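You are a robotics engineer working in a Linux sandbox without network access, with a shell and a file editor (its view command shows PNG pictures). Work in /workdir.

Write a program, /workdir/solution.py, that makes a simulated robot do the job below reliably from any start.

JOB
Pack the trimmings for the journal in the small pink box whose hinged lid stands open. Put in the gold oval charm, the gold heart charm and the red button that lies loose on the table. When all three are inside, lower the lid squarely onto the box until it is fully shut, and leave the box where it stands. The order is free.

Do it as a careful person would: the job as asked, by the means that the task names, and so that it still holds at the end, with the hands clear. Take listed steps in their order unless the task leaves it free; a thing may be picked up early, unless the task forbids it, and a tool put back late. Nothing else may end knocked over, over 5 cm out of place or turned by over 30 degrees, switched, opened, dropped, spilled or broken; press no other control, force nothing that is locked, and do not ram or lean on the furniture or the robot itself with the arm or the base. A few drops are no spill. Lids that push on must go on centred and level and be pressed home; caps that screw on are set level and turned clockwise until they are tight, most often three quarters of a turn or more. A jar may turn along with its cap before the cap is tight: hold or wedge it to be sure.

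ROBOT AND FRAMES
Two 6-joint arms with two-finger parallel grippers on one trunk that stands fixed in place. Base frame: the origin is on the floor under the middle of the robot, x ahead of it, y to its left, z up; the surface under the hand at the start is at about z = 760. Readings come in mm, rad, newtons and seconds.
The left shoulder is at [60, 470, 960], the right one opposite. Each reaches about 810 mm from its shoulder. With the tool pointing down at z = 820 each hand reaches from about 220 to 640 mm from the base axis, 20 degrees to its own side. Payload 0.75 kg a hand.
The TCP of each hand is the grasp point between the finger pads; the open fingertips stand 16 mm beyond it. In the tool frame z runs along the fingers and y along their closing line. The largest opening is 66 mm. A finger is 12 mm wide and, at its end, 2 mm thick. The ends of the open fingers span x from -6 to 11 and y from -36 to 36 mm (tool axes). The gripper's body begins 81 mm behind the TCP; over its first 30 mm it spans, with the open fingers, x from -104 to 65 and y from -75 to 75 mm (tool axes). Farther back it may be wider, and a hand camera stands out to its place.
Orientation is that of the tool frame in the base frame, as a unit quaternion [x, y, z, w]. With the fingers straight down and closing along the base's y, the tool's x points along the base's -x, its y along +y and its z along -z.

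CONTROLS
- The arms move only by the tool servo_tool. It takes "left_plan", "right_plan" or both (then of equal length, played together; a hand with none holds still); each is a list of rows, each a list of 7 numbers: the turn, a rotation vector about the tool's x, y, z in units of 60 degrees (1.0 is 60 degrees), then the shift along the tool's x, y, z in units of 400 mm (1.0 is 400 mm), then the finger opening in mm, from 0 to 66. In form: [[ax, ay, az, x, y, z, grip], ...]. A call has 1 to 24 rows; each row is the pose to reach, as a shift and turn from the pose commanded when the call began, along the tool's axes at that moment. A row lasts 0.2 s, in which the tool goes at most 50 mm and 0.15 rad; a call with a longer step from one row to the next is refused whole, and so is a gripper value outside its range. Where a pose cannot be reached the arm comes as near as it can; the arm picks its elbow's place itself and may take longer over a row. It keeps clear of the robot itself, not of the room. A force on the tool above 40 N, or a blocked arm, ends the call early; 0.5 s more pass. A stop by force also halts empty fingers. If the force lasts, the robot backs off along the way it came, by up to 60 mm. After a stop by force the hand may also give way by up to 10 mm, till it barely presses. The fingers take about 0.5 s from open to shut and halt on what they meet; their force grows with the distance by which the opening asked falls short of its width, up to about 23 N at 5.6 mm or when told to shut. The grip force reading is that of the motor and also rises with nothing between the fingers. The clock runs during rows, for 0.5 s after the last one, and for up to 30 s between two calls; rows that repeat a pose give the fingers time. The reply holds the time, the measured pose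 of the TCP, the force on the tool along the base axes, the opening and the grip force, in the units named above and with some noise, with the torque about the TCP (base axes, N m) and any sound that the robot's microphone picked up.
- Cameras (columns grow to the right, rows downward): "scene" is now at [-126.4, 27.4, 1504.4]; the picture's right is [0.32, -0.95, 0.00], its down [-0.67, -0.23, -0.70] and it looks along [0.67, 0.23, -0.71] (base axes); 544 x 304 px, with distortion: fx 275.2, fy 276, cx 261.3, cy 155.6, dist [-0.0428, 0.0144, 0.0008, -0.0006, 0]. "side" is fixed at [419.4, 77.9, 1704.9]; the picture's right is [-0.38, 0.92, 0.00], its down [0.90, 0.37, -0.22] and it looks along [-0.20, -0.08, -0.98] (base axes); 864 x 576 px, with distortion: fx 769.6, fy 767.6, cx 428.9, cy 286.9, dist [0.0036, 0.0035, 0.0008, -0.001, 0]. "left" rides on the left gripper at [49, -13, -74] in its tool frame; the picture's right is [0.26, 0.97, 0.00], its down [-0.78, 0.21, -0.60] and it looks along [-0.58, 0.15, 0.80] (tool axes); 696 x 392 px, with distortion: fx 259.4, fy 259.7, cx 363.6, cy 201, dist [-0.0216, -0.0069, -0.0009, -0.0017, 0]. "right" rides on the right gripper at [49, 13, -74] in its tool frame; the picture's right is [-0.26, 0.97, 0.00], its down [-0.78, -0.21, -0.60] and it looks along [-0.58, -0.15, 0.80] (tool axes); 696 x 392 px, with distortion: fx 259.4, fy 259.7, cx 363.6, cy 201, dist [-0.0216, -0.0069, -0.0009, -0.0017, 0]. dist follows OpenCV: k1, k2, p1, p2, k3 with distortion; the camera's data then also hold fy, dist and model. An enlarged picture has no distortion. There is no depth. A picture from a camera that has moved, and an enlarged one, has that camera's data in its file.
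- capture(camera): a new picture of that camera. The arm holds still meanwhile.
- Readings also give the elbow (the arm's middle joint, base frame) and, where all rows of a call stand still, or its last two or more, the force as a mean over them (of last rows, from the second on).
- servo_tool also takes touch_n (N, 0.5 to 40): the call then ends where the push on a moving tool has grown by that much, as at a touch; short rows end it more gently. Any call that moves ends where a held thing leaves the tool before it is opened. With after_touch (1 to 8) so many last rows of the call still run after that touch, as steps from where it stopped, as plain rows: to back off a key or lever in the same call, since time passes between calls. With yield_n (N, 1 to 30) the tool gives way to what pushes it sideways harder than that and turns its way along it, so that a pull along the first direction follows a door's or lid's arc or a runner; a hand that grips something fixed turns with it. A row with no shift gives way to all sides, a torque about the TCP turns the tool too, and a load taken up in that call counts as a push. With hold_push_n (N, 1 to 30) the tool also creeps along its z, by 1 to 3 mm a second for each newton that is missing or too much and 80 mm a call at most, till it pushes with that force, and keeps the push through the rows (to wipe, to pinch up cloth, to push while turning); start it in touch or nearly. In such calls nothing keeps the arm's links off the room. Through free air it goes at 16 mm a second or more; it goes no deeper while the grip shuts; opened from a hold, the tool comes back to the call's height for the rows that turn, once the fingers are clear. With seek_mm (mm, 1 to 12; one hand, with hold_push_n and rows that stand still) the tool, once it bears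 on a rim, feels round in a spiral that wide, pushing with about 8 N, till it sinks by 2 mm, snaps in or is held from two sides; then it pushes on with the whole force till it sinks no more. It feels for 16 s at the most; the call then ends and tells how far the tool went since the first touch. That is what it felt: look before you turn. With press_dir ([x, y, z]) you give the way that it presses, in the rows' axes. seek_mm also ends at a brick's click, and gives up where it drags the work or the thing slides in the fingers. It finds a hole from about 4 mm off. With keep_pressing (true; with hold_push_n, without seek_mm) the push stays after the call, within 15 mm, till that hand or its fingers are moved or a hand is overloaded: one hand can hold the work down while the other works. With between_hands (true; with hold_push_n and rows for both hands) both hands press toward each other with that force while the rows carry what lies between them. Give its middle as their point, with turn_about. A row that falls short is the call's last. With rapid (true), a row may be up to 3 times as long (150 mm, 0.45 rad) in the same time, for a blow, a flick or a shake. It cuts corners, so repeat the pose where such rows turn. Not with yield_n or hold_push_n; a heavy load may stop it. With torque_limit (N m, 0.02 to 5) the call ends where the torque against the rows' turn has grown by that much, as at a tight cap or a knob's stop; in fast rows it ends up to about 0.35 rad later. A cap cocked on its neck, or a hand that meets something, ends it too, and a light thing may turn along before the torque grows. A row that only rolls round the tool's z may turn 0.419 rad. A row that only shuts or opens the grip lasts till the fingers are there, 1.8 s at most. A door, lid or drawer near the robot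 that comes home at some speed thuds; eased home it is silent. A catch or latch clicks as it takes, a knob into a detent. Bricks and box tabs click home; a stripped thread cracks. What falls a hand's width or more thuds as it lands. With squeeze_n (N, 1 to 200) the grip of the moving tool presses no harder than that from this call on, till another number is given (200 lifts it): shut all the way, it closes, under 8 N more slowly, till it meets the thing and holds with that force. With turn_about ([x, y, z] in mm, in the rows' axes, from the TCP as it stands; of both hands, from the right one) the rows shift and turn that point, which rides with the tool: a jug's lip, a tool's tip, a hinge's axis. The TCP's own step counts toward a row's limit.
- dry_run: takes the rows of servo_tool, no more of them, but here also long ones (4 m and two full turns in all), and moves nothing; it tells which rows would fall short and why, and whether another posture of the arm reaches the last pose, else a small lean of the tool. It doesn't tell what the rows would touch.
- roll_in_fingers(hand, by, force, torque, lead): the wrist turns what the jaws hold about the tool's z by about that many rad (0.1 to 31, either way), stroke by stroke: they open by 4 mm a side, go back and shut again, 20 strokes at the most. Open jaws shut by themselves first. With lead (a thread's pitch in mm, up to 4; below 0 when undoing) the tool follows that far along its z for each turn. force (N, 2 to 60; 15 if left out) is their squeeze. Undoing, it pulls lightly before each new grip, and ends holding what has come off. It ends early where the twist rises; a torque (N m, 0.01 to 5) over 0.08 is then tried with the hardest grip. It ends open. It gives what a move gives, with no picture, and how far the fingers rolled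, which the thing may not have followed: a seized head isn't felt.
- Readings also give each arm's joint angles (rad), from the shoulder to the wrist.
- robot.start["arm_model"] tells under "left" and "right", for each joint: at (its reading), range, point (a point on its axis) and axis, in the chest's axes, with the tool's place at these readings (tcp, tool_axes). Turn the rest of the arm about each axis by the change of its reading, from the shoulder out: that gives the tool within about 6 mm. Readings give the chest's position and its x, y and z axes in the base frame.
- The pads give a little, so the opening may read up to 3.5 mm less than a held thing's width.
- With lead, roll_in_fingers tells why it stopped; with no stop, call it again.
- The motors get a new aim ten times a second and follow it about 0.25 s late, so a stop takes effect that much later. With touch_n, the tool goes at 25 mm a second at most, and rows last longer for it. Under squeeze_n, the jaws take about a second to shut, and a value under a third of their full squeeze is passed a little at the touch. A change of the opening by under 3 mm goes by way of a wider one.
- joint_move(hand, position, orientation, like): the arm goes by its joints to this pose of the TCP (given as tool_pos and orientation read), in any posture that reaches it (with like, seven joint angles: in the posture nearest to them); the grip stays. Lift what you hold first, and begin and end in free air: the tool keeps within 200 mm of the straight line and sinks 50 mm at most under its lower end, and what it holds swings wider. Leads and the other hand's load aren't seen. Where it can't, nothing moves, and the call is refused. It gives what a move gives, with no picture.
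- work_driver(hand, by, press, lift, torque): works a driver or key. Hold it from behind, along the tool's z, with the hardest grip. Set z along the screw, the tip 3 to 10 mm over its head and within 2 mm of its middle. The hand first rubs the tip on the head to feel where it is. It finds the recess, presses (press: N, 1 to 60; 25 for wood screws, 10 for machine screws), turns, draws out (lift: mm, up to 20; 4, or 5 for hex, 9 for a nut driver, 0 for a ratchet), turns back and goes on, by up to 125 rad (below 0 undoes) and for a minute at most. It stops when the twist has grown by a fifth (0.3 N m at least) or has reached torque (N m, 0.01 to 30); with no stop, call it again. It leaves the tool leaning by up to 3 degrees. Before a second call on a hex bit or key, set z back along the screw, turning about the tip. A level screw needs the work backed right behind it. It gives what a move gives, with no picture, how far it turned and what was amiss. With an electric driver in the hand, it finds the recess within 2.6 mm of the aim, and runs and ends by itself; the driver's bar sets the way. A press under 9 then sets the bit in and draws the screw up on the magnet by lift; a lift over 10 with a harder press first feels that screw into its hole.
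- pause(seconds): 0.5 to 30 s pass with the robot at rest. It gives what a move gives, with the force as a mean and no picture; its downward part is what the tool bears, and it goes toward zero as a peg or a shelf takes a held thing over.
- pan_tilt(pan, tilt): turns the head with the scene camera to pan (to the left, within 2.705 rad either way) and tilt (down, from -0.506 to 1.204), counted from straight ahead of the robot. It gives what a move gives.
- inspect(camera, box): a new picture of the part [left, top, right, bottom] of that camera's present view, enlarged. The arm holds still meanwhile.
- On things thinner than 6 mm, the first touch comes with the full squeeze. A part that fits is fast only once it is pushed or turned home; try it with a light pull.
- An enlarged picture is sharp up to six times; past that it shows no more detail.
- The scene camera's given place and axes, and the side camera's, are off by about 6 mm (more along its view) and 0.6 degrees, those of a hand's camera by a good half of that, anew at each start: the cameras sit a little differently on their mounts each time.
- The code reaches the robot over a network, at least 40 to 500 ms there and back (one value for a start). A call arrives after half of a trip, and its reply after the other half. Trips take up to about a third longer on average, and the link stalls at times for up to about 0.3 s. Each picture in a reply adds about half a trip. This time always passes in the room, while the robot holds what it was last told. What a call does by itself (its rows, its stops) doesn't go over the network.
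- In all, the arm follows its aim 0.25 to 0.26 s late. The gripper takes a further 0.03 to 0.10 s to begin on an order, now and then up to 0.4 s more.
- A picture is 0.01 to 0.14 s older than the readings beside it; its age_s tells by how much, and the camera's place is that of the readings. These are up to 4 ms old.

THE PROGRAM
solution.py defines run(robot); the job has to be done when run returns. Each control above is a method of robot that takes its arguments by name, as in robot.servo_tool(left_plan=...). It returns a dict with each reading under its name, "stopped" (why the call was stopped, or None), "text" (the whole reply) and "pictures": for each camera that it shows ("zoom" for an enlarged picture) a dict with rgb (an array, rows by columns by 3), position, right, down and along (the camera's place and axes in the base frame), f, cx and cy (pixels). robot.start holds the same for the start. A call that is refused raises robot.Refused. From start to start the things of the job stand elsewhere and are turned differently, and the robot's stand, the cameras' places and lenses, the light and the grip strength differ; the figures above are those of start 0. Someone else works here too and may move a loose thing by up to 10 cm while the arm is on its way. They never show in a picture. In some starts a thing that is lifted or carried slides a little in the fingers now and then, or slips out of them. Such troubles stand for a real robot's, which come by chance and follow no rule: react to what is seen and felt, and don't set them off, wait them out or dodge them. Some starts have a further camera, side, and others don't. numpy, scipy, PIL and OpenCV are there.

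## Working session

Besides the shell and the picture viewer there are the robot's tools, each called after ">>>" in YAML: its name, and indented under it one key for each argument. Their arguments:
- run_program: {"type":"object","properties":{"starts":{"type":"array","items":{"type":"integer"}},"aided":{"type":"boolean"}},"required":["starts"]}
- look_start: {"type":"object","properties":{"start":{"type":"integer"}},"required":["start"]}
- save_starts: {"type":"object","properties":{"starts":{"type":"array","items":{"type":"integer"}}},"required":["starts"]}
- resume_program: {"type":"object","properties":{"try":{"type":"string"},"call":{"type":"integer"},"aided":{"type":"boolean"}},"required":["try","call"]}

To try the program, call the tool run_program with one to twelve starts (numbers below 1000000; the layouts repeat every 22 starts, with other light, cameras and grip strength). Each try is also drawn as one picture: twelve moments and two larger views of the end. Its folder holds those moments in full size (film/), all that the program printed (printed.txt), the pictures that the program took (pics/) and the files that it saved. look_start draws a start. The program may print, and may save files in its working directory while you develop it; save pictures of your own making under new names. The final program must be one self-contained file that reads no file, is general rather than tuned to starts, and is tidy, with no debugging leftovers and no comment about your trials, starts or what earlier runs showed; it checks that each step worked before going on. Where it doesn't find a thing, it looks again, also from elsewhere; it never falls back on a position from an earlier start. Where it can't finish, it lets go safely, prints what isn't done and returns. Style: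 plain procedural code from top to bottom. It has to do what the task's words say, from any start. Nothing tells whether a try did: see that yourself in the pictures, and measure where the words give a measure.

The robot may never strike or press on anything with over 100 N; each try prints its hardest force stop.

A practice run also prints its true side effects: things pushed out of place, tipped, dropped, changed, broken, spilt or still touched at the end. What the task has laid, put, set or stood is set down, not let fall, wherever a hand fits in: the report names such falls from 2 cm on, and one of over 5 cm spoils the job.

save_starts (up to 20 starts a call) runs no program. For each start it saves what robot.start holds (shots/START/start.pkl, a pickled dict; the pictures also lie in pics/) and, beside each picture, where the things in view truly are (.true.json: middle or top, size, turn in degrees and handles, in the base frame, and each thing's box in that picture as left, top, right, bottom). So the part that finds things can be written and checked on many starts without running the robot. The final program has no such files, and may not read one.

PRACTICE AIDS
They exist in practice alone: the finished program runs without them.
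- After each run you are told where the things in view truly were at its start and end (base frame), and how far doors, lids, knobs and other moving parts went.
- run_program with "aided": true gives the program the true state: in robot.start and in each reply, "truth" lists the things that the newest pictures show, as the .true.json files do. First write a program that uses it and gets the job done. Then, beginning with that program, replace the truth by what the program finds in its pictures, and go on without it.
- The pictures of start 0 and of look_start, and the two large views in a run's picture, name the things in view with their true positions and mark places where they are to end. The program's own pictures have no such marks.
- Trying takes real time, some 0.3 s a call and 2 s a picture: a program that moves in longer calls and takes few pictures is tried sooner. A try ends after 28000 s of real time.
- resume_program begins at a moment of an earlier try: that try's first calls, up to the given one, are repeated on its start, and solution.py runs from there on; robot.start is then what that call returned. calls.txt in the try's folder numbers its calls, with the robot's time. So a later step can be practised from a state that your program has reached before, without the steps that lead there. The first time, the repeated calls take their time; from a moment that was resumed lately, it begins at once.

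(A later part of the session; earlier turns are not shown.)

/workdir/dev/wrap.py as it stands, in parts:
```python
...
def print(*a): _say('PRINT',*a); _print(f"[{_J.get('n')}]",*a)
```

View /workdir/dev/m.png

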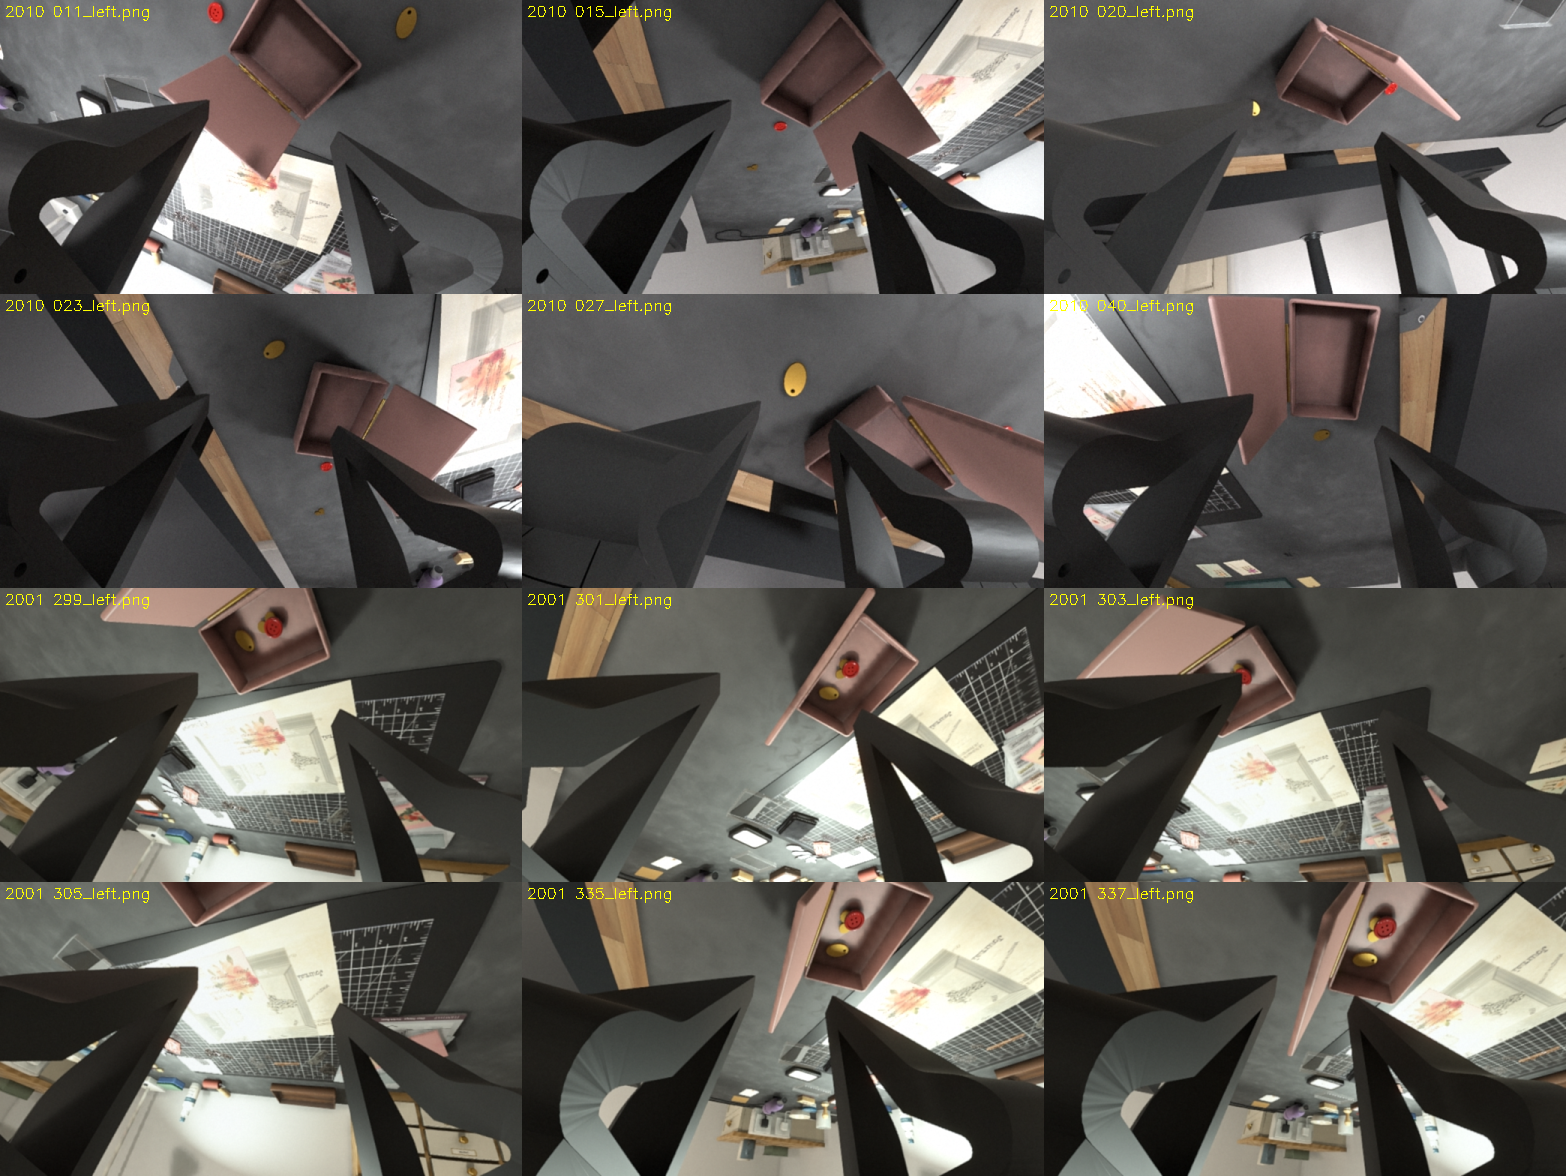

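>>> run_program:
  starts: [2011,2012,2013,2014,2015,2016,2017,2018,2019,2020,2021]

```text
start 2011: the program ran to its end; ended at 331 s after 188 calls; force stops 0; side effects: none; picture: runs/027_start2011/film.png
truly, at the start (base frame, mm): oval charm middle [377.0, 147.0, 761.0], turned 65.0 degrees; box of brass charms middle [449.0, -10.0, 778.0], turned 64.0 degrees; heart charm middle [396.0, -170.0, 761.0], turned -1.0 degrees; button middle [333.0, -112.0, 762.0], turned -39.0 degrees; lid of the box of brass charms middle [395.0, 16.0, 842.0], turned to 105.0 degrees (shut 0.0, open 105.0); square acrylic block middle [552.0, -272.0, 770.0], turned -77.0 degrees; long lettering stamp middle [552.0, -272.0, 764.0], turned 103.0 degrees
truly, at the end (base frame, mm): oval charm middle [448.0, 20.0, 765.0], turned -142.0 degrees; box of brass charms middle [446.0, -12.0, 778.0], turned 62.0 degrees; heart charm middle [473.0, 6.0, 765.0], turned -37.0 degrees; button middle [435.0, -4.0, 766.0], turned -126.0 degrees; lid of the box of brass charms middle [449.0, -14.0, 799.0], turned to -0.0 degrees (shut 0.0, open 105.0); manila tag middle [535.0, 705.0, 760.0], turned -82.0 degrees; white tag middle [540.0, -710.0, 760.0], turned -96.0 degrees; ink pad lid middle [614.0, -378.0, 766.0], turned -4.0 degrees; square acrylic block middle [552.0, -272.0, 770.0], turned -77.0 degrees; long lettering stamp middle [552.0, -272.0, 764.0], turned 103.0 degrees
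truly, parts that move: lid of the box of brass charms turns from 0 (shut) to 105 (open) degrees: 105 at the start, -0 to 105 on the way, -0 at the end
The trimmings are in the box and its lid is shut.

start 2012: the program ran to its end; ended at 719 s after 363 calls; force stops 0; side effects: none; picture: runs/027_start2012/film.png
truly, at the start (base frame, mm): oval charm middle [431.0, 214.0, 761.0], turned -136.0 degrees; box of brass charms middle [454.0, 22.0, 778.0], turned 100.0 degrees; heart charm middle [356.0, -50.0, 761.0], turned -153.0 degrees; button middle [268.0, -113.0, 762.0], turned -118.0 degrees; lid of the box of brass charms middle [395.0, 11.0, 842.0], turned to 105.0 degrees (shut 0.0, open 105.0); pink ledger card middle [616.0, 33.0, 763.0], turned -82.0 degrees; scrap paper sheet middle [656.0, 72.0, 763.0], its own corners [[522.0, 219.0, 763.0], [565.0, -104.0, 763.0], [789.0, -74.0, 763.0], [746.0, 249.0, 763.0]], 100% lying open; square acrylic block middle [552.0, -172.0, 770.0], turned -77.0 degrees; long lettering stamp middle [552.0, -172.0, 764.0], turned 103.0 degrees
truly, at the end (base frame, mm): oval charm middle [446.0, -3.0, 765.0], turned -60.0 degrees; box of brass charms middle [447.0, 25.0, 778.0], turned 102.0 degrees; heart charm middle [466.0, -6.0, 767.0], turned 24.0 degrees; button middle [432.0, 25.0, 766.0], turned -131.0 degrees; lid of the box of brass charms middle [451.0, 26.0, 799.0], turned to -0.0 degrees (shut 0.0, open 105.0); white tag middle [540.0, -610.0, 760.0], turned -96.0 degrees; heat tool switch middle [660.0, -621.0, 820.0], slid to 0.0 (shut 0.0, open 12.0); heat tool cord middle [462.0, -796.0, 765.0]; kraft backing card middle [535.0, -750.0, 760.0], turned -86.0 degrees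; heat tool middle [660.0, -608.0, 788.0], turned -90.0 degrees; ink pad lid middle [614.0, -278.0, 766.0], turned -4.0 degrees
truly, parts that move: lid of the box of brass charms turns from 0 (shut) to 105 (open) degrees: 105 at the start, -0 to 105 on the way, -0 at the end; heat tool switch slides from 0 (shut) to 12 (open) mm: 0 at the start, 0 to 0 on the way, 0 at the end
Setback: the heart charm is not where it was seen
The trimmings are in the box and its lid is shut.

start 2013: the program ran to its end; ended at 337 s after 187 calls; force stops 0; side effects: none; picture: runs/027_start2013/film.png
truly, at the start (base frame, mm): oval charm middle [505.0, 191.0, 761.0], turned -93.0 degrees; box of brass charms middle [345.0, -72.0, 778.0], turned 77.0 degrees; heart charm middle [468.0, -128.0, 761.0], turned -155.0 degrees; button middle [457.0, -170.0, 762.0], turned -127.0 degrees; lid of the box of brass charms middle [287.0, -59.0, 842.0], turned to 105.0 degrees (shut 0.0, open 105.0); square acrylic block middle [552.0, -271.0, 770.0], turned -77.0 degrees; long lettering stamp middle [552.0, -271.0, 764.0], turned 103.0 degrees; ink pad lid middle [614.0, -378.0, 766.0], turned -4.0 degrees; black ink pad middle [659.0, -259.0, 771.0], turned -74.0 degrees; pink ledger card middle [615.0, -67.0, 763.0], turned -82.0 degrees
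truly, at the end (base frame, mm): oval charm middle [328.0, -104.0, 765.0], turned -86.0 degrees; box of brass charms middle [341.0, -71.0, 778.0], turned 76.0 degrees; heart charm middle [347.0, -49.0, 765.0], turned -73.0 degrees; button middle [331.0, -73.0, 766.0], turned -19.0 degrees; lid of the box of brass charms middle [345.0, -72.0, 799.0], turned to -0.0 degrees (shut 0.0, open 105.0); square acrylic block middle [552.0, -271.0, 770.0], turned -77.0 degrees; ink pad lid middle [614.0, -378.0, 766.0], turned -4.0 degrees; long lettering stamp middle [552.0, -271.0, 764.0], turned 103.0 degrees; manila tag middle [535.0, 705.0, 760.0], turned -82.0 degrees; white tag middle [540.0, -710.0, 760.0], turned -96.0 degrees
truly, parts that move: lid of the box of brass charms turns from 0 (shut) to 105 (open) degrees: 105 at the start, -0 to 105 on the way, -0 at the end
The trimmings are in the box and its lid is shut.

start 2014: the program ran to its end; ended at 344 s after 184 calls; force stops 0; side effects: none; picture: runs/027_start2014/film.png
truly, at the start (base frame, mm): oval charm middle [337.0, 162.0, 761.0], turned -87.0 degrees; box of brass charms middle [366.0, 72.0, 778.0], turned 16.0 degrees; heart charm middle [365.0, -160.0, 761.0], turned -55.0 degrees; button middle [409.0, -134.0, 762.0], turned 34.0 degrees; lid of the box of brass charms middle [349.0, 129.0, 842.0], turned to 105.0 degrees (shut 0.0, open 105.0); square acrylic block middle [552.0, -172.0, 770.0], turned -77.0 degrees; long lettering stamp middle [552.0, -172.0, 764.0], turned 103.0 degrees; pink ledger card middle [616.0, 33.0, 763.0], turned -82.0 degrees; scrap paper sheet middle [656.0, 72.0, 763.0], its own corners [[522.0, 219.0, 763.0], [565.0,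 -104.0, 763.0], [789.0, -74.0, 763.0], [746.0, 249.0, 763.0]], 100% lying open; black ink pad middle [659.0, -159.0, 771.0], turned -74.0 degrees; ink pad lid middle [614.0, -278.0, 766.0], turned -4.0 degrees; 11 Janvier 1896 date stamp middle [744.0, 284.0, 769.0], turned -80.0 degrees; No 7 number stamp middle [741.0, 328.0, 769.0], turned -80.0 degrees
truly, at the end (base frame, mm): oval charm middle [388.0, 93.0, 765.0], turned 179.0 degrees; box of brass charms middle [363.0, 78.0, 778.0], turned 15.0 degrees; heart charm middle [352.0, 86.0, 765.0], turned 66.0 degrees; button middle [369.0, 71.0, 766.0], turned -119.0 degrees; lid of the box of brass charms middle [364.0, 74.0, 799.0], turned to -0.0 degrees (shut 0.0, open 105.0); white tag middle [540.0, -610.0, 760.0], turned -96.0 degrees; heat tool switch middle [660.0, -621.0, 820.0], slid to 0.0 (shut 0.0, open 12.0); ink pad lid middle [614.0, -278.0, 766.0], turned -4.0 degrees; heat tool cord middle [462.0, -796.0, 765.0]; heat tool middle [660.0, -608.0, 788.0], turned -90.0 degrees; kraft backing card middle [535.0, -750.0, 760.0], turned -86.0 degrees
truly, parts that move: lid of the box of brass charms turns from 0 (shut) to 105 (open) degrees: 105 at the start, -0 to 105 on the way, -0 at the end; heat tool switch slides from 0 (shut) to 12 (open) mm: 0 at the start, 0 to 0 on the way, 0 at the end
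The trimmings are in the box and its lid is shut.

start 2015: the program ran to its end; ended at 378 s after 198 calls; force stops 0; side effects: none; picture: runs/027_start2015/film.png
truly, at the start (base frame, mm): oval charm middle [478.0, 232.0, 761.0], turned -25.0 degrees; box of brass charms middle [363.0, -2.0, 778.0], turned 153.0 degrees; heart charm middle [395.0, -184.0, 761.0], turned 44.0 degrees; button middle [462.0, -160.0, 762.0], turned 133.0 degrees; lid of the box of brass charms middle [336.0, -56.0, 842.0], turned to 105.0 degrees (shut 0.0, open 105.0); square acrylic block middle [552.0, -172.0, 770.0], turned -77.0 degrees; long lettering stamp middle [552.0, -172.0, 764.0], turned 103.0 degrees; pink ledger card middle [616.0, 33.0, 763.0], turned -82.0 degrees; scrap paper sheet middle [656.0, 72.0, 763.0], its own corners [[522.0, 219.0, 763.0], [565.0, -104.0, 763.0], [789.0, -74.0, 763.0], [746.0, 249.0, 763.0]], 100% lying open; ink pad lid middle [614.0, -278.0, 766.0], turned -4.0 degrees; black ink pad middle [659.0, -159.0, 771.0], turned -74.0 degrees; craft mat middle [749.0, 66.0, 761.0], turned -90.0 degrees; 11 Janvier 1896 date stamp middle [744.0, 284.0, 769.0], turned -80.0 degrees; No 7 number stamp middle [741.0, 328.0, 769.0], turned -80.0 degrees; small monogram stamp middle [728.0, -199.0, 764.0], turned -106.0 degrees
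truly, at the end (base frame, mm): oval charm middle [382.0, -23.0, 765.0], turned -22.0 degrees; box of brass charms middle [361.0, -4.0, 778.0], turned 153.0 degrees; heart charm middle [348.0, 12.0, 765.0], turned -154.0 degrees; button middle [380.0, 5.0, 766.0], turned 125.0 degrees; lid of the box of brass charms middle [363.0, -1.0, 799.0], turned to -0.0 degrees (shut 0.0, open 105.0); white tag middle [540.0, -610.0, 760.0], turned -96.0 degrees; heat tool switch middle [660.0, -621.0, 820.0], slid to 0.0 (shut 0.0, open 12.0); ink pad lid middle [614.0, -278.0, 766.0], turned -4.0 degrees; heat tool middle [660.0, -608.0, 788.0], turned -90.0 degrees; heat tool cord middle [462.0, -796.0, 765.0]; kraft backing card middle [535.0, -750.0, 760.0], turned -86.0 degrees
truly, parts that move: lid of the box of brass charms turns from 0 (shut) to 105 (open) degrees: 105 at the start, -0 to 105 on the way, -0 at the end; heat tool switch slides from 0 (shut) to 12 (open) mm: 0 at the start, 0 to 0 on the way, 0 at the end
Setback: the oval charm is not where it was seen
Setback: the box is not as it was seen before
The trimmings are in the box and its lid is shut.

start 2016: the program ran to its end; ended at 376 s after 183 calls; force stops 0; side effects: none; picture: runs/027_start2016/film.png
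truly, at the start (base frame, mm): oval charm middle [350.0, 114.0, 761.0], turned 61.0 degrees; box of brass charms middle [363.0, 23.0, 778.0], turned 15.0 degrees; heart charm middle [394.0, -170.0, 761.0], turned -55.0 degrees; button middle [379.0, -53.0, 762.0], turned 53.0 degrees; lid of the box of brass charms middle [347.0, 81.0, 842.0], turned to 105.0 degrees (shut 0.0, open 105.0); square acrylic block middle [552.0, -172.0, 770.0], turned -77.0 degrees; long lettering stamp middle [552.0, -172.0, 764.0], turned 103.0 degrees; pink ledger card middle [616.0, 33.0, 763.0], turned -82.0 degrees; scrap paper sheet middle [656.0, 72.0, 763.0], its own corners [[522.0, 219.0, 763.0], [565.0, -104.0, 763.0], [789.0, -74.0, 763.0], [746.0, 249.0, 763.0]], 100% lying open
truly, at the end (base frame, mm): oval charm middle [390.0, 34.0, 765.0], turned 10.0 degrees; box of brass charms middle [363.0, 28.0, 778.0], turned 15.0 degrees; heart charm middle [338.0, 39.0, 765.0], turned 74.0 degrees; button middle [360.0, 28.0, 766.0], turned -134.0 degrees; lid of the box of brass charms middle [364.0, 24.0, 799.0], turned to -0.0 degrees (shut 0.0, open 105.0); white tag middle [540.0, -610.0, 760.0], turned -96.0 degrees; heat tool switch middle [660.0, -621.0, 820.0], slid to 0.0 (shut 0.0, open 12.0); ink pad lid middle [614.0, -278.0, 766.0], turned -4.0 degrees; heat tool middle [660.0, -608.0, 788.0], turned -90.0 degrees
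truly, parts that move: lid of the box of brass charms turns from 0 (shut) to 105 (open) degrees: 105 at the start, -0 to 105 on the way, -0 at the end; heat tool switch slides from 0 (shut) to 12 (open) mm: 0 at the start, 0 to 0 on the way, 0 at the end
The trimmings are in the box and its lid is shut.

start 2017: the program ran to its end; ended at 359 s after 209 calls; force stops 0; side effects: none; picture: runs/027_start2017/film.png
truly, at the start (base frame, mm): oval charm middle [474.0, 158.0, 761.0], turned -41.0 degrees; box of brass charms middle [369.0, 106.0, 778.0], turned -96.0 degrees; heart charm middle [434.0, -70.0, 761.0], turned -111.0 degrees; button middle [441.0, -186.0, 762.0], turned 119.0 degrees; lid of the box of brass charms middle [428.0, 100.0, 842.0], turned to 105.0 degrees (shut 0.0, open 105.0); square acrylic block middle [552.0, -171.0, 770.0], turned -77.0 degrees; long lettering stamp middle [552.0, -171.0, 764.0], turned 103.0 degrees; pink ledger card middle [615.0, 33.0, 763.0], turned -82.0 degrees; black ink pad middle [659.0, -159.0, 771.0], turned -74.0 degrees; ink pad lid middle [614.0, -278.0, 766.0], turned -4.0 degrees; scrap paper sheet middle [655.0, 72.0, 763.0], its own corners [[522.0, 219.0, 763.0], [565.0, -104.0, 763.0], [789.0, -74.0, 763.0], [746.0, 249.0, 763.0]], 100% lying open
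truly, at the end (base frame, mm): oval charm middle [374.0, 79.0, 765.0], turned 80.0 degrees; box of brass charms middle [372.0, 104.0, 778.0], turned -94.0 degrees; heart charm middle [386.0, 130.0, 765.0], turned 12.0 degrees; button middle [390.0, 108.0, 766.0], turned 31.0 degrees; lid of the box of brass charms middle [368.0, 104.0, 799.0], turned to -0.0 degrees (shut 0.0, open 105.0); white tag middle [540.0, -610.0, 760.0], turned -96.0 degrees; heat tool switch middle [660.0, -621.0, 820.0], slid to 0.0 (shut 0.0, open 12.0); ink pad lid middle [614.0, -278.0, 766.0], turned -4.0 degrees; heat tool middle [660.0, -608.0, 788.0], turned -90.0 degrees
truly, parts that move: lid of the box of brass charms turns from 0 (shut) to 105 (open) degrees: 105 at the start, -0 to 105 on the way, -0 at the end; heat tool switch slides from 0 (shut) to 12 (open) mm: 0 at the start, 0 to 0 on the way, 0 at the end
The trimmings are in the box and its lid is shut.

start 2018: the program ran to its end; ended at 309 s after 179 calls; force stops 0; side effects: none; picture: runs/027_start2018/film.png
truly, at the start (base frame, mm): oval charm middle [484.0, 165.0, 761.0], turned -12.0 degrees; box of brass charms middle [400.0, 65.0, 778.0], turned -78.0 degrees; heart charm middle [397.0, -210.0, 761.0], turned -108.0 degrees; button middle [319.0, -87.0, 762.0], turned -1.0 degrees; lid of the box of brass charms middle [458.0, 77.0, 842.0], turned to 105.0 degrees (shut 0.0, open 105.0); square acrylic block middle [552.0, -272.0, 770.0], turned -77.0 degrees; pink ledger card middle [615.0, -67.0, 763.0], turned -82.0 degrees; long lettering stamp middle [552.0, -272.0, 764.0], turned 103.0 degrees; scrap paper sheet middle [655.0, -28.0, 763.0], its own corners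 [[522.0, 119.0, 763.0], [565.0, -204.0, 763.0], [789.0, -174.0, 763.0], [746.0, 149.0, 763.0]], 100% lying open; No 7 number stamp middle [741.0, 228.0, 769.0], turned -80.0 degrees; 11 Janvier 1896 date stamp middle [744.0, 184.0, 769.0], turned -80.0 degrees; black ink pad middle [659.0, -259.0, 771.0], turned -74.0 degrees
truly, at the end (base frame, mm): oval charm middle [414.0, 39.0, 765.0], turned -87.0 degrees; box of brass charms middle [402.0, 64.0, 778.0], turned -77.0 degrees; heart charm middle [404.0, 89.0, 765.0], turned 62.0 degrees; button middle [415.0, 70.0, 766.0], turned -101.0 degrees; lid of the box of brass charms middle [398.0, 63.0, 799.0], turned to -0.0 degrees (shut 0.0, open 105.0); square acrylic block middle [552.0, -272.0, 770.0], turned -77.0 degrees; ink pad lid middle [614.0, -378.0, 766.0], turned -4.0 degrees; long lettering stamp middle [552.0, -272.0, 764.0], turned 103.0 degrees; manila tag middle [535.0, 705.0, 760.0], turned -82.0 degrees; white tag middle [540.0, -710.0, 760.0], turned -96.0 degrees
truly, parts that move: lid of the box of brass charms turns from 0 (shut) to 105 (open) degrees: 105 at the start, -0 to 105 on the way, -0 at the end
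The trimmings are in the box and its lid is shut.

start 2019: the program ran to its end; ended at 347 s after 185 calls; force stops 0; side effects: none; picture: runs/027_start2019/film.png
truly, at the start (base frame, mm): oval charm middle [636.0, -534.0, 761.0], turned 173.0 degrees; box of brass charms middle [452.0, -600.0, 778.0], turned -155.0 degrees; heart charm middle [485.0, -774.0, 761.0], turned -175.0 degrees; button middle [436.0, -728.0, 762.0], turned -59.0 degrees; lid of the box of brass charms middle [477.0, -655.0, 842.0], turned to 105.0 degrees (shut 0.0, open 105.0)
truly, at the end (base frame, mm): oval charm middle [432.0, -620.0, 765.0], turned -177.0 degrees; box of brass charms middle [453.0, -601.0, 778.0], turned -156.0 degrees; heart charm middle [470.0, -592.0, 765.0], turned -12.0 degrees; button middle [459.0, -616.0, 766.0], turned -61.0 degrees; lid of the box of brass charms middle [451.0, -598.0, 799.0], turned to -0.0 degrees (shut 0.0, open 105.0)
truly, parts that move: lid of the box of brass charms turns from 0 (shut) to 105 (open) degrees: 105 at the start, -0 to 105 on the way, -0 at the end
The trimmings are in the box and its lid is shut.

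start 2020: the program ran to its end; ended at 314 s after 192 calls; force stops 0; side effects: none; picture: runs/027_start2020/film.png
truly, at the start (base frame, mm): oval charm middle [490.0, 190.0, 761.0], turned -29.0 degrees; box of brass charms middle [419.0, 29.0, 778.0], turned -82.0 degrees; heart charm middle [394.0, -97.0, 761.0], turned 5.0 degrees; button middle [325.0, -119.0, 762.0], turned -105.0 degrees; lid of the box of brass charms middle [478.0, 37.0, 842.0], turned to 105.0 degrees (shut 0.0, open 105.0); pink ledger card middle [616.0, 33.0, 763.0], turned -82.0 degrees; square acrylic block middle [552.0, -172.0, 770.0], turned -77.0 degrees; long lettering stamp middle [552.0, -172.0, 764.0], turned 103.0 degrees; scrap paper sheet middle [656.0, 72.0, 763.0], its own corners [[522.0, 219.0, 763.0], [565.0, -104.0, 763.0], [789.0, -74.0, 763.0], [746.0, 249.0, 763.0]], 100% lying open
truly, at the end (base frame, mm): oval charm middle [430.0, 5.0, 765.0], turned 84.0 degrees; box of brass charms middle [419.0, 29.0, 778.0], turned -82.0 degrees; heart charm middle [430.0, 58.0, 765.0], turned -125.0 degrees; button middle [415.0, 33.0, 766.0], turned 163.0 degrees; lid of the box of brass charms middle [415.0, 29.0, 799.0], turned to -0.0 degrees (shut 0.0, open 105.0); white tag middle [540.0, -610.0, 760.0], turned -96.0 degrees; heat tool switch middle [660.0, -621.0, 820.0], slid to 0.0 (shut 0.0, open 12.0); ink pad lid middle [614.0, -278.0, 766.0], turned -4.0 degrees; heat tool middle [660.0, -608.0, 788.0], turned -90.0 degrees; heat tool cord middle [462.0, -796.0, 765.0]; kraft backing card middle [535.0, -750.0, 760.0], turned -86.0 degrees
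truly, parts that move: lid of the box of brass charms turns from 0 (shut) to 105 (open) degrees: 105 at the start, -0 to 105 on the way, -0 at the end; heat tool switch slides from 0 (shut) to 12 (open) mm: 0 at the start, 0 to 0 on the way, 0 at the end
The trimmings are in the box and its lid is shut.

start 2021: the program ran to its end; ended at 292 s after 167 calls; force stops 0; side effects: none; picture: runs/027_start2021/film.png
truly, at the start (base frame, mm): oval charm middle [354.0, 122.0, 761.0], turned -99.0 degrees; box of brass charms middle [383.0, -11.0, 778.0], turned -22.0 degrees; heart charm middle [424.0, -218.0, 761.0], turned 17.0 degrees; button middle [436.0, -111.0, 762.0], turned 113.0 degrees; lid of the box of brass charms middle [405.0, 44.0, 842.0], turned to 105.0 degrees (shut 0.0, open 105.0); square acrylic block middle [552.0, -271.0, 770.0], turned -77.0 degrees; long lettering stamp middle [552.0, -271.0, 764.0], turned 103.0 degrees; pink ledger card middle [615.0, -67.0, 763.0], turned -82.0 degrees; scrap paper sheet middle [655.0, -28.0, 763.0], its own corners [[522.0, 119.0, 763.0], [565.0, -204.0, 763.0], [789.0, -174.0, 763.0], [746.0, 149.0, 763.0]], 100% lying open; black ink pad middle [659.0, -259.0, 771.0], turned -74.0 degrees
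truly, at the end (base frame, mm): oval charm middle [412.0, -14.0, 765.0], turned -41.0 degrees; box of brass charms middle [384.0, -9.0, 778.0], turned -22.0 degrees; heart charm middle [362.0, 8.0, 765.0], turned -133.0 degrees; button middle [395.0, 4.0, 766.0], turned -155.0 degrees; lid of the box of brass charms middle [383.0, -13.0, 799.0], turned to -0.0 degrees (shut 0.0, open 105.0); square acrylic block middle [552.0, -271.0, 770.0], turned -77.0 degrees; ink pad lid middle [614.0, -378.0, 766.0], turned -4.0 degrees; long lettering stamp middle [552.0, -271.0, 764.0], turned 103.0 degrees; white tag middle [540.0, -710.0, 760.0], turned -96.0 degrees; manila tag middle [535.0, 705.0, 760.0], turned -82.0 degrees
truly, parts that move: lid of the box of brass charms turns from 0 (shut) to 105 (open) degrees: 105 at the start, -0 to 105 on the way, -0 at the end
The trimmings are in the box and its lid is shut.
```

```bash
cd /workdir; python - <<'P'
import numpy as np,cv2,glob
D={ # box start, box end, oval, heart, button
2000:((360,30,26),(358,32,26),(377,30),(378,64),(342,35)),
2001:((454,82,104),(450,81,105),(450,50),None,(442,89)),
2002:((414,-7,68),(410,-9,67),(397,21),(402,-14),(425,11)),
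2003:((356,90,-66),(357,89,-66),(342,102),(356,120),(365,80)),
2004:((375,-36,-87),(378,-34,-88),(394,-60),(375,0),(390,-34)),
2005:((378,55,23),(378,59,24),(363,54),(400,71),(374,75)),
2006:((446,85,60),(438,84,58),(431,56),(459,112),(452,85)),
2007:((398,5,85),(392,4,84),(384,-23),(383,34),(396,4)),
2008:((460,5,81),(456,6,80),(458,-28),(462,35),(442,12)),
2009:((349,73,-23),(349,76,-24),(378,72),(336,100),(349,74)),
2010:((398,84,-115),(313,72,-107),(331,97),(315,56),(323,59)),
2011:((449,-10,64),(446,-12,62),(448,20),(473,6),(435,-4)),
2012:((454,22,100),(447,25,102),(446,-3),(466,-6),(432,25)),
2013:((345,-72,77),(341,-71,76),(328,-104),(347,-49),(331,-73)),
2014:((366,72,16),(363,78,15),(388,93),(352,86),(369,71)),
2015:((363,-2,153),(361,-4,153),(382,-23),(348,12),(380,5)),
2016:((363,23,15),(363,28,15),(390,34),(338,39),(360,28)),
2017:((369,106,-96),(372,104,-94),(374,79),(386,130),(390,108)),
2018:((400,65,-78),(402,64,-77),(414,39),(404,89),(415,70)),
2019:((452,-600,-155),(453,-601,-156),(432,-620),(470,-592),(459,-616)),
2020:((419,29,-82),(419,29,-82),(430,5),(430,58),(415,33)),
2021:((383,-11,-22),(384,-9,-22),(412,-14),(362,8),(395,4))}
for s,(b0,b1,*it) in D.items():
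    a=np.radians(b1[2]);R=np.array([[np.cos(a),-np.sin(a)],[np.sin(a),np.cos(a)]])
    loc=[None if p is None else ((np.array(p)-b1[:2])@R) for p in it]
    print(s,'box moved %.0f'%np.hypot(b1[0]-b0[0],b1[1]-b0[1]),['unlisted' if l is None else bool(abs(l[0])<50 and abs(l[1])<32) for l in loc])
ims=[]
for d in sorted(glob.glob('runs/02[67]_start*')):
    f=sorted(glob.glob(d+'/pics/*.png'))[-1]
    im=cv2.resize(cv2.imread(f),(348,196),interpolation=cv2.INTER_AREA);cv2.putText(im,d[-4:],(4,16),0,0.5,(0,255,255),1);ims.append(im)
ims+=[ims[0]*0]*2
cv2.imwrite('dev/m.png',np.vstack([np.hstack(ims[i:i+4]) for i in range(0,24,4)]))
P
md5sum solution.py runs/026_start2000/solution.py runs/027_start2021/solution.py; cat runs/02[67]*/printed.txt | sort | uniq -c
```

```text
2000 box moved 3 [True, True, True]
2001 box moved 4 [True, 'unlisted', True]
2002 box moved 4 [True, True, True]
2003 box moved 1 [True, True, True]
2004 box moved 4 [True, True, True]
2005 box moved 4 [True, True, True]
2006 box moved 8 [True, True, True]
2007 box moved 6 [True, True, True]
2008 box moved 4 [True, True, True]
2009 box moved 3 [True, True, True]
2010 box moved 86 [True, True, True]
2011 box moved 4 [True, True, True]
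2012 box moved 8 [True, True, True]
2013 box moved 4 [True, True, True]
2014 box moved 7 [True, True, True]
2015 box moved 3 [True, True, True]
2016 box moved 5 [True, True, True]
2017 box moved 4 [True, True, True]
2018 box moved 2 [True, True, True]
2019 box moved 1 [True, True, True]
2020 box moved 0 [True, True, True]
2021 box moved 2 [True, True, True]
3d0ee096a4bf5245cf840209ddd55408  solution.py
3d0ee096a4bf5245cf840209ddd55408  runs/026_start2000/solution.py
3d0ee096a4bf5245cf840209ddd55408  runs/027_start2021/solution.py
      2 Setback: the box is not as it was seen before
      1 Setback: the heart charm is not where it was seen
      1 Setback: the left arm stopped short: stopped in row 14 (left hand): the held thing left the tool; the commanded pose is now the measured one
      1 Setback: the left arm stopped short: stopped in row 7 (left hand): the held thing left the tool; the commanded pose is now the measured one
      4 Setback: the oval charm is not where it was seen
      2 Setback: the oval charm slipped out of the fingers
     22 The trimmings are in the box and its lid is shut.
```

View /workdir/dev/m.png

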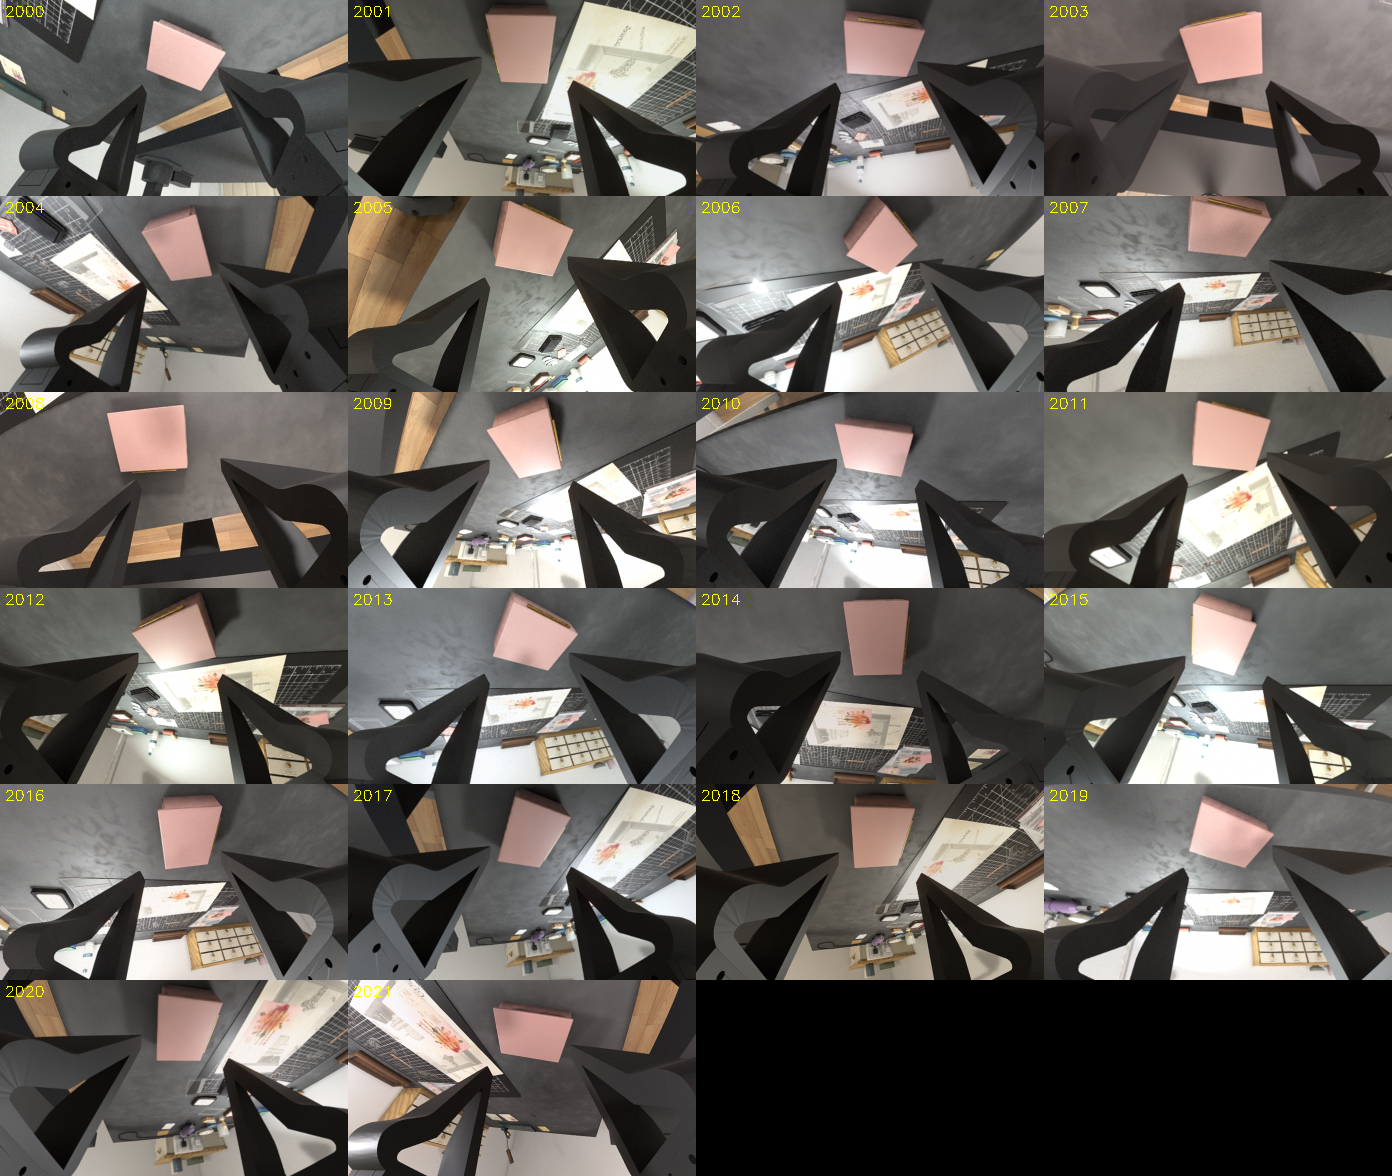

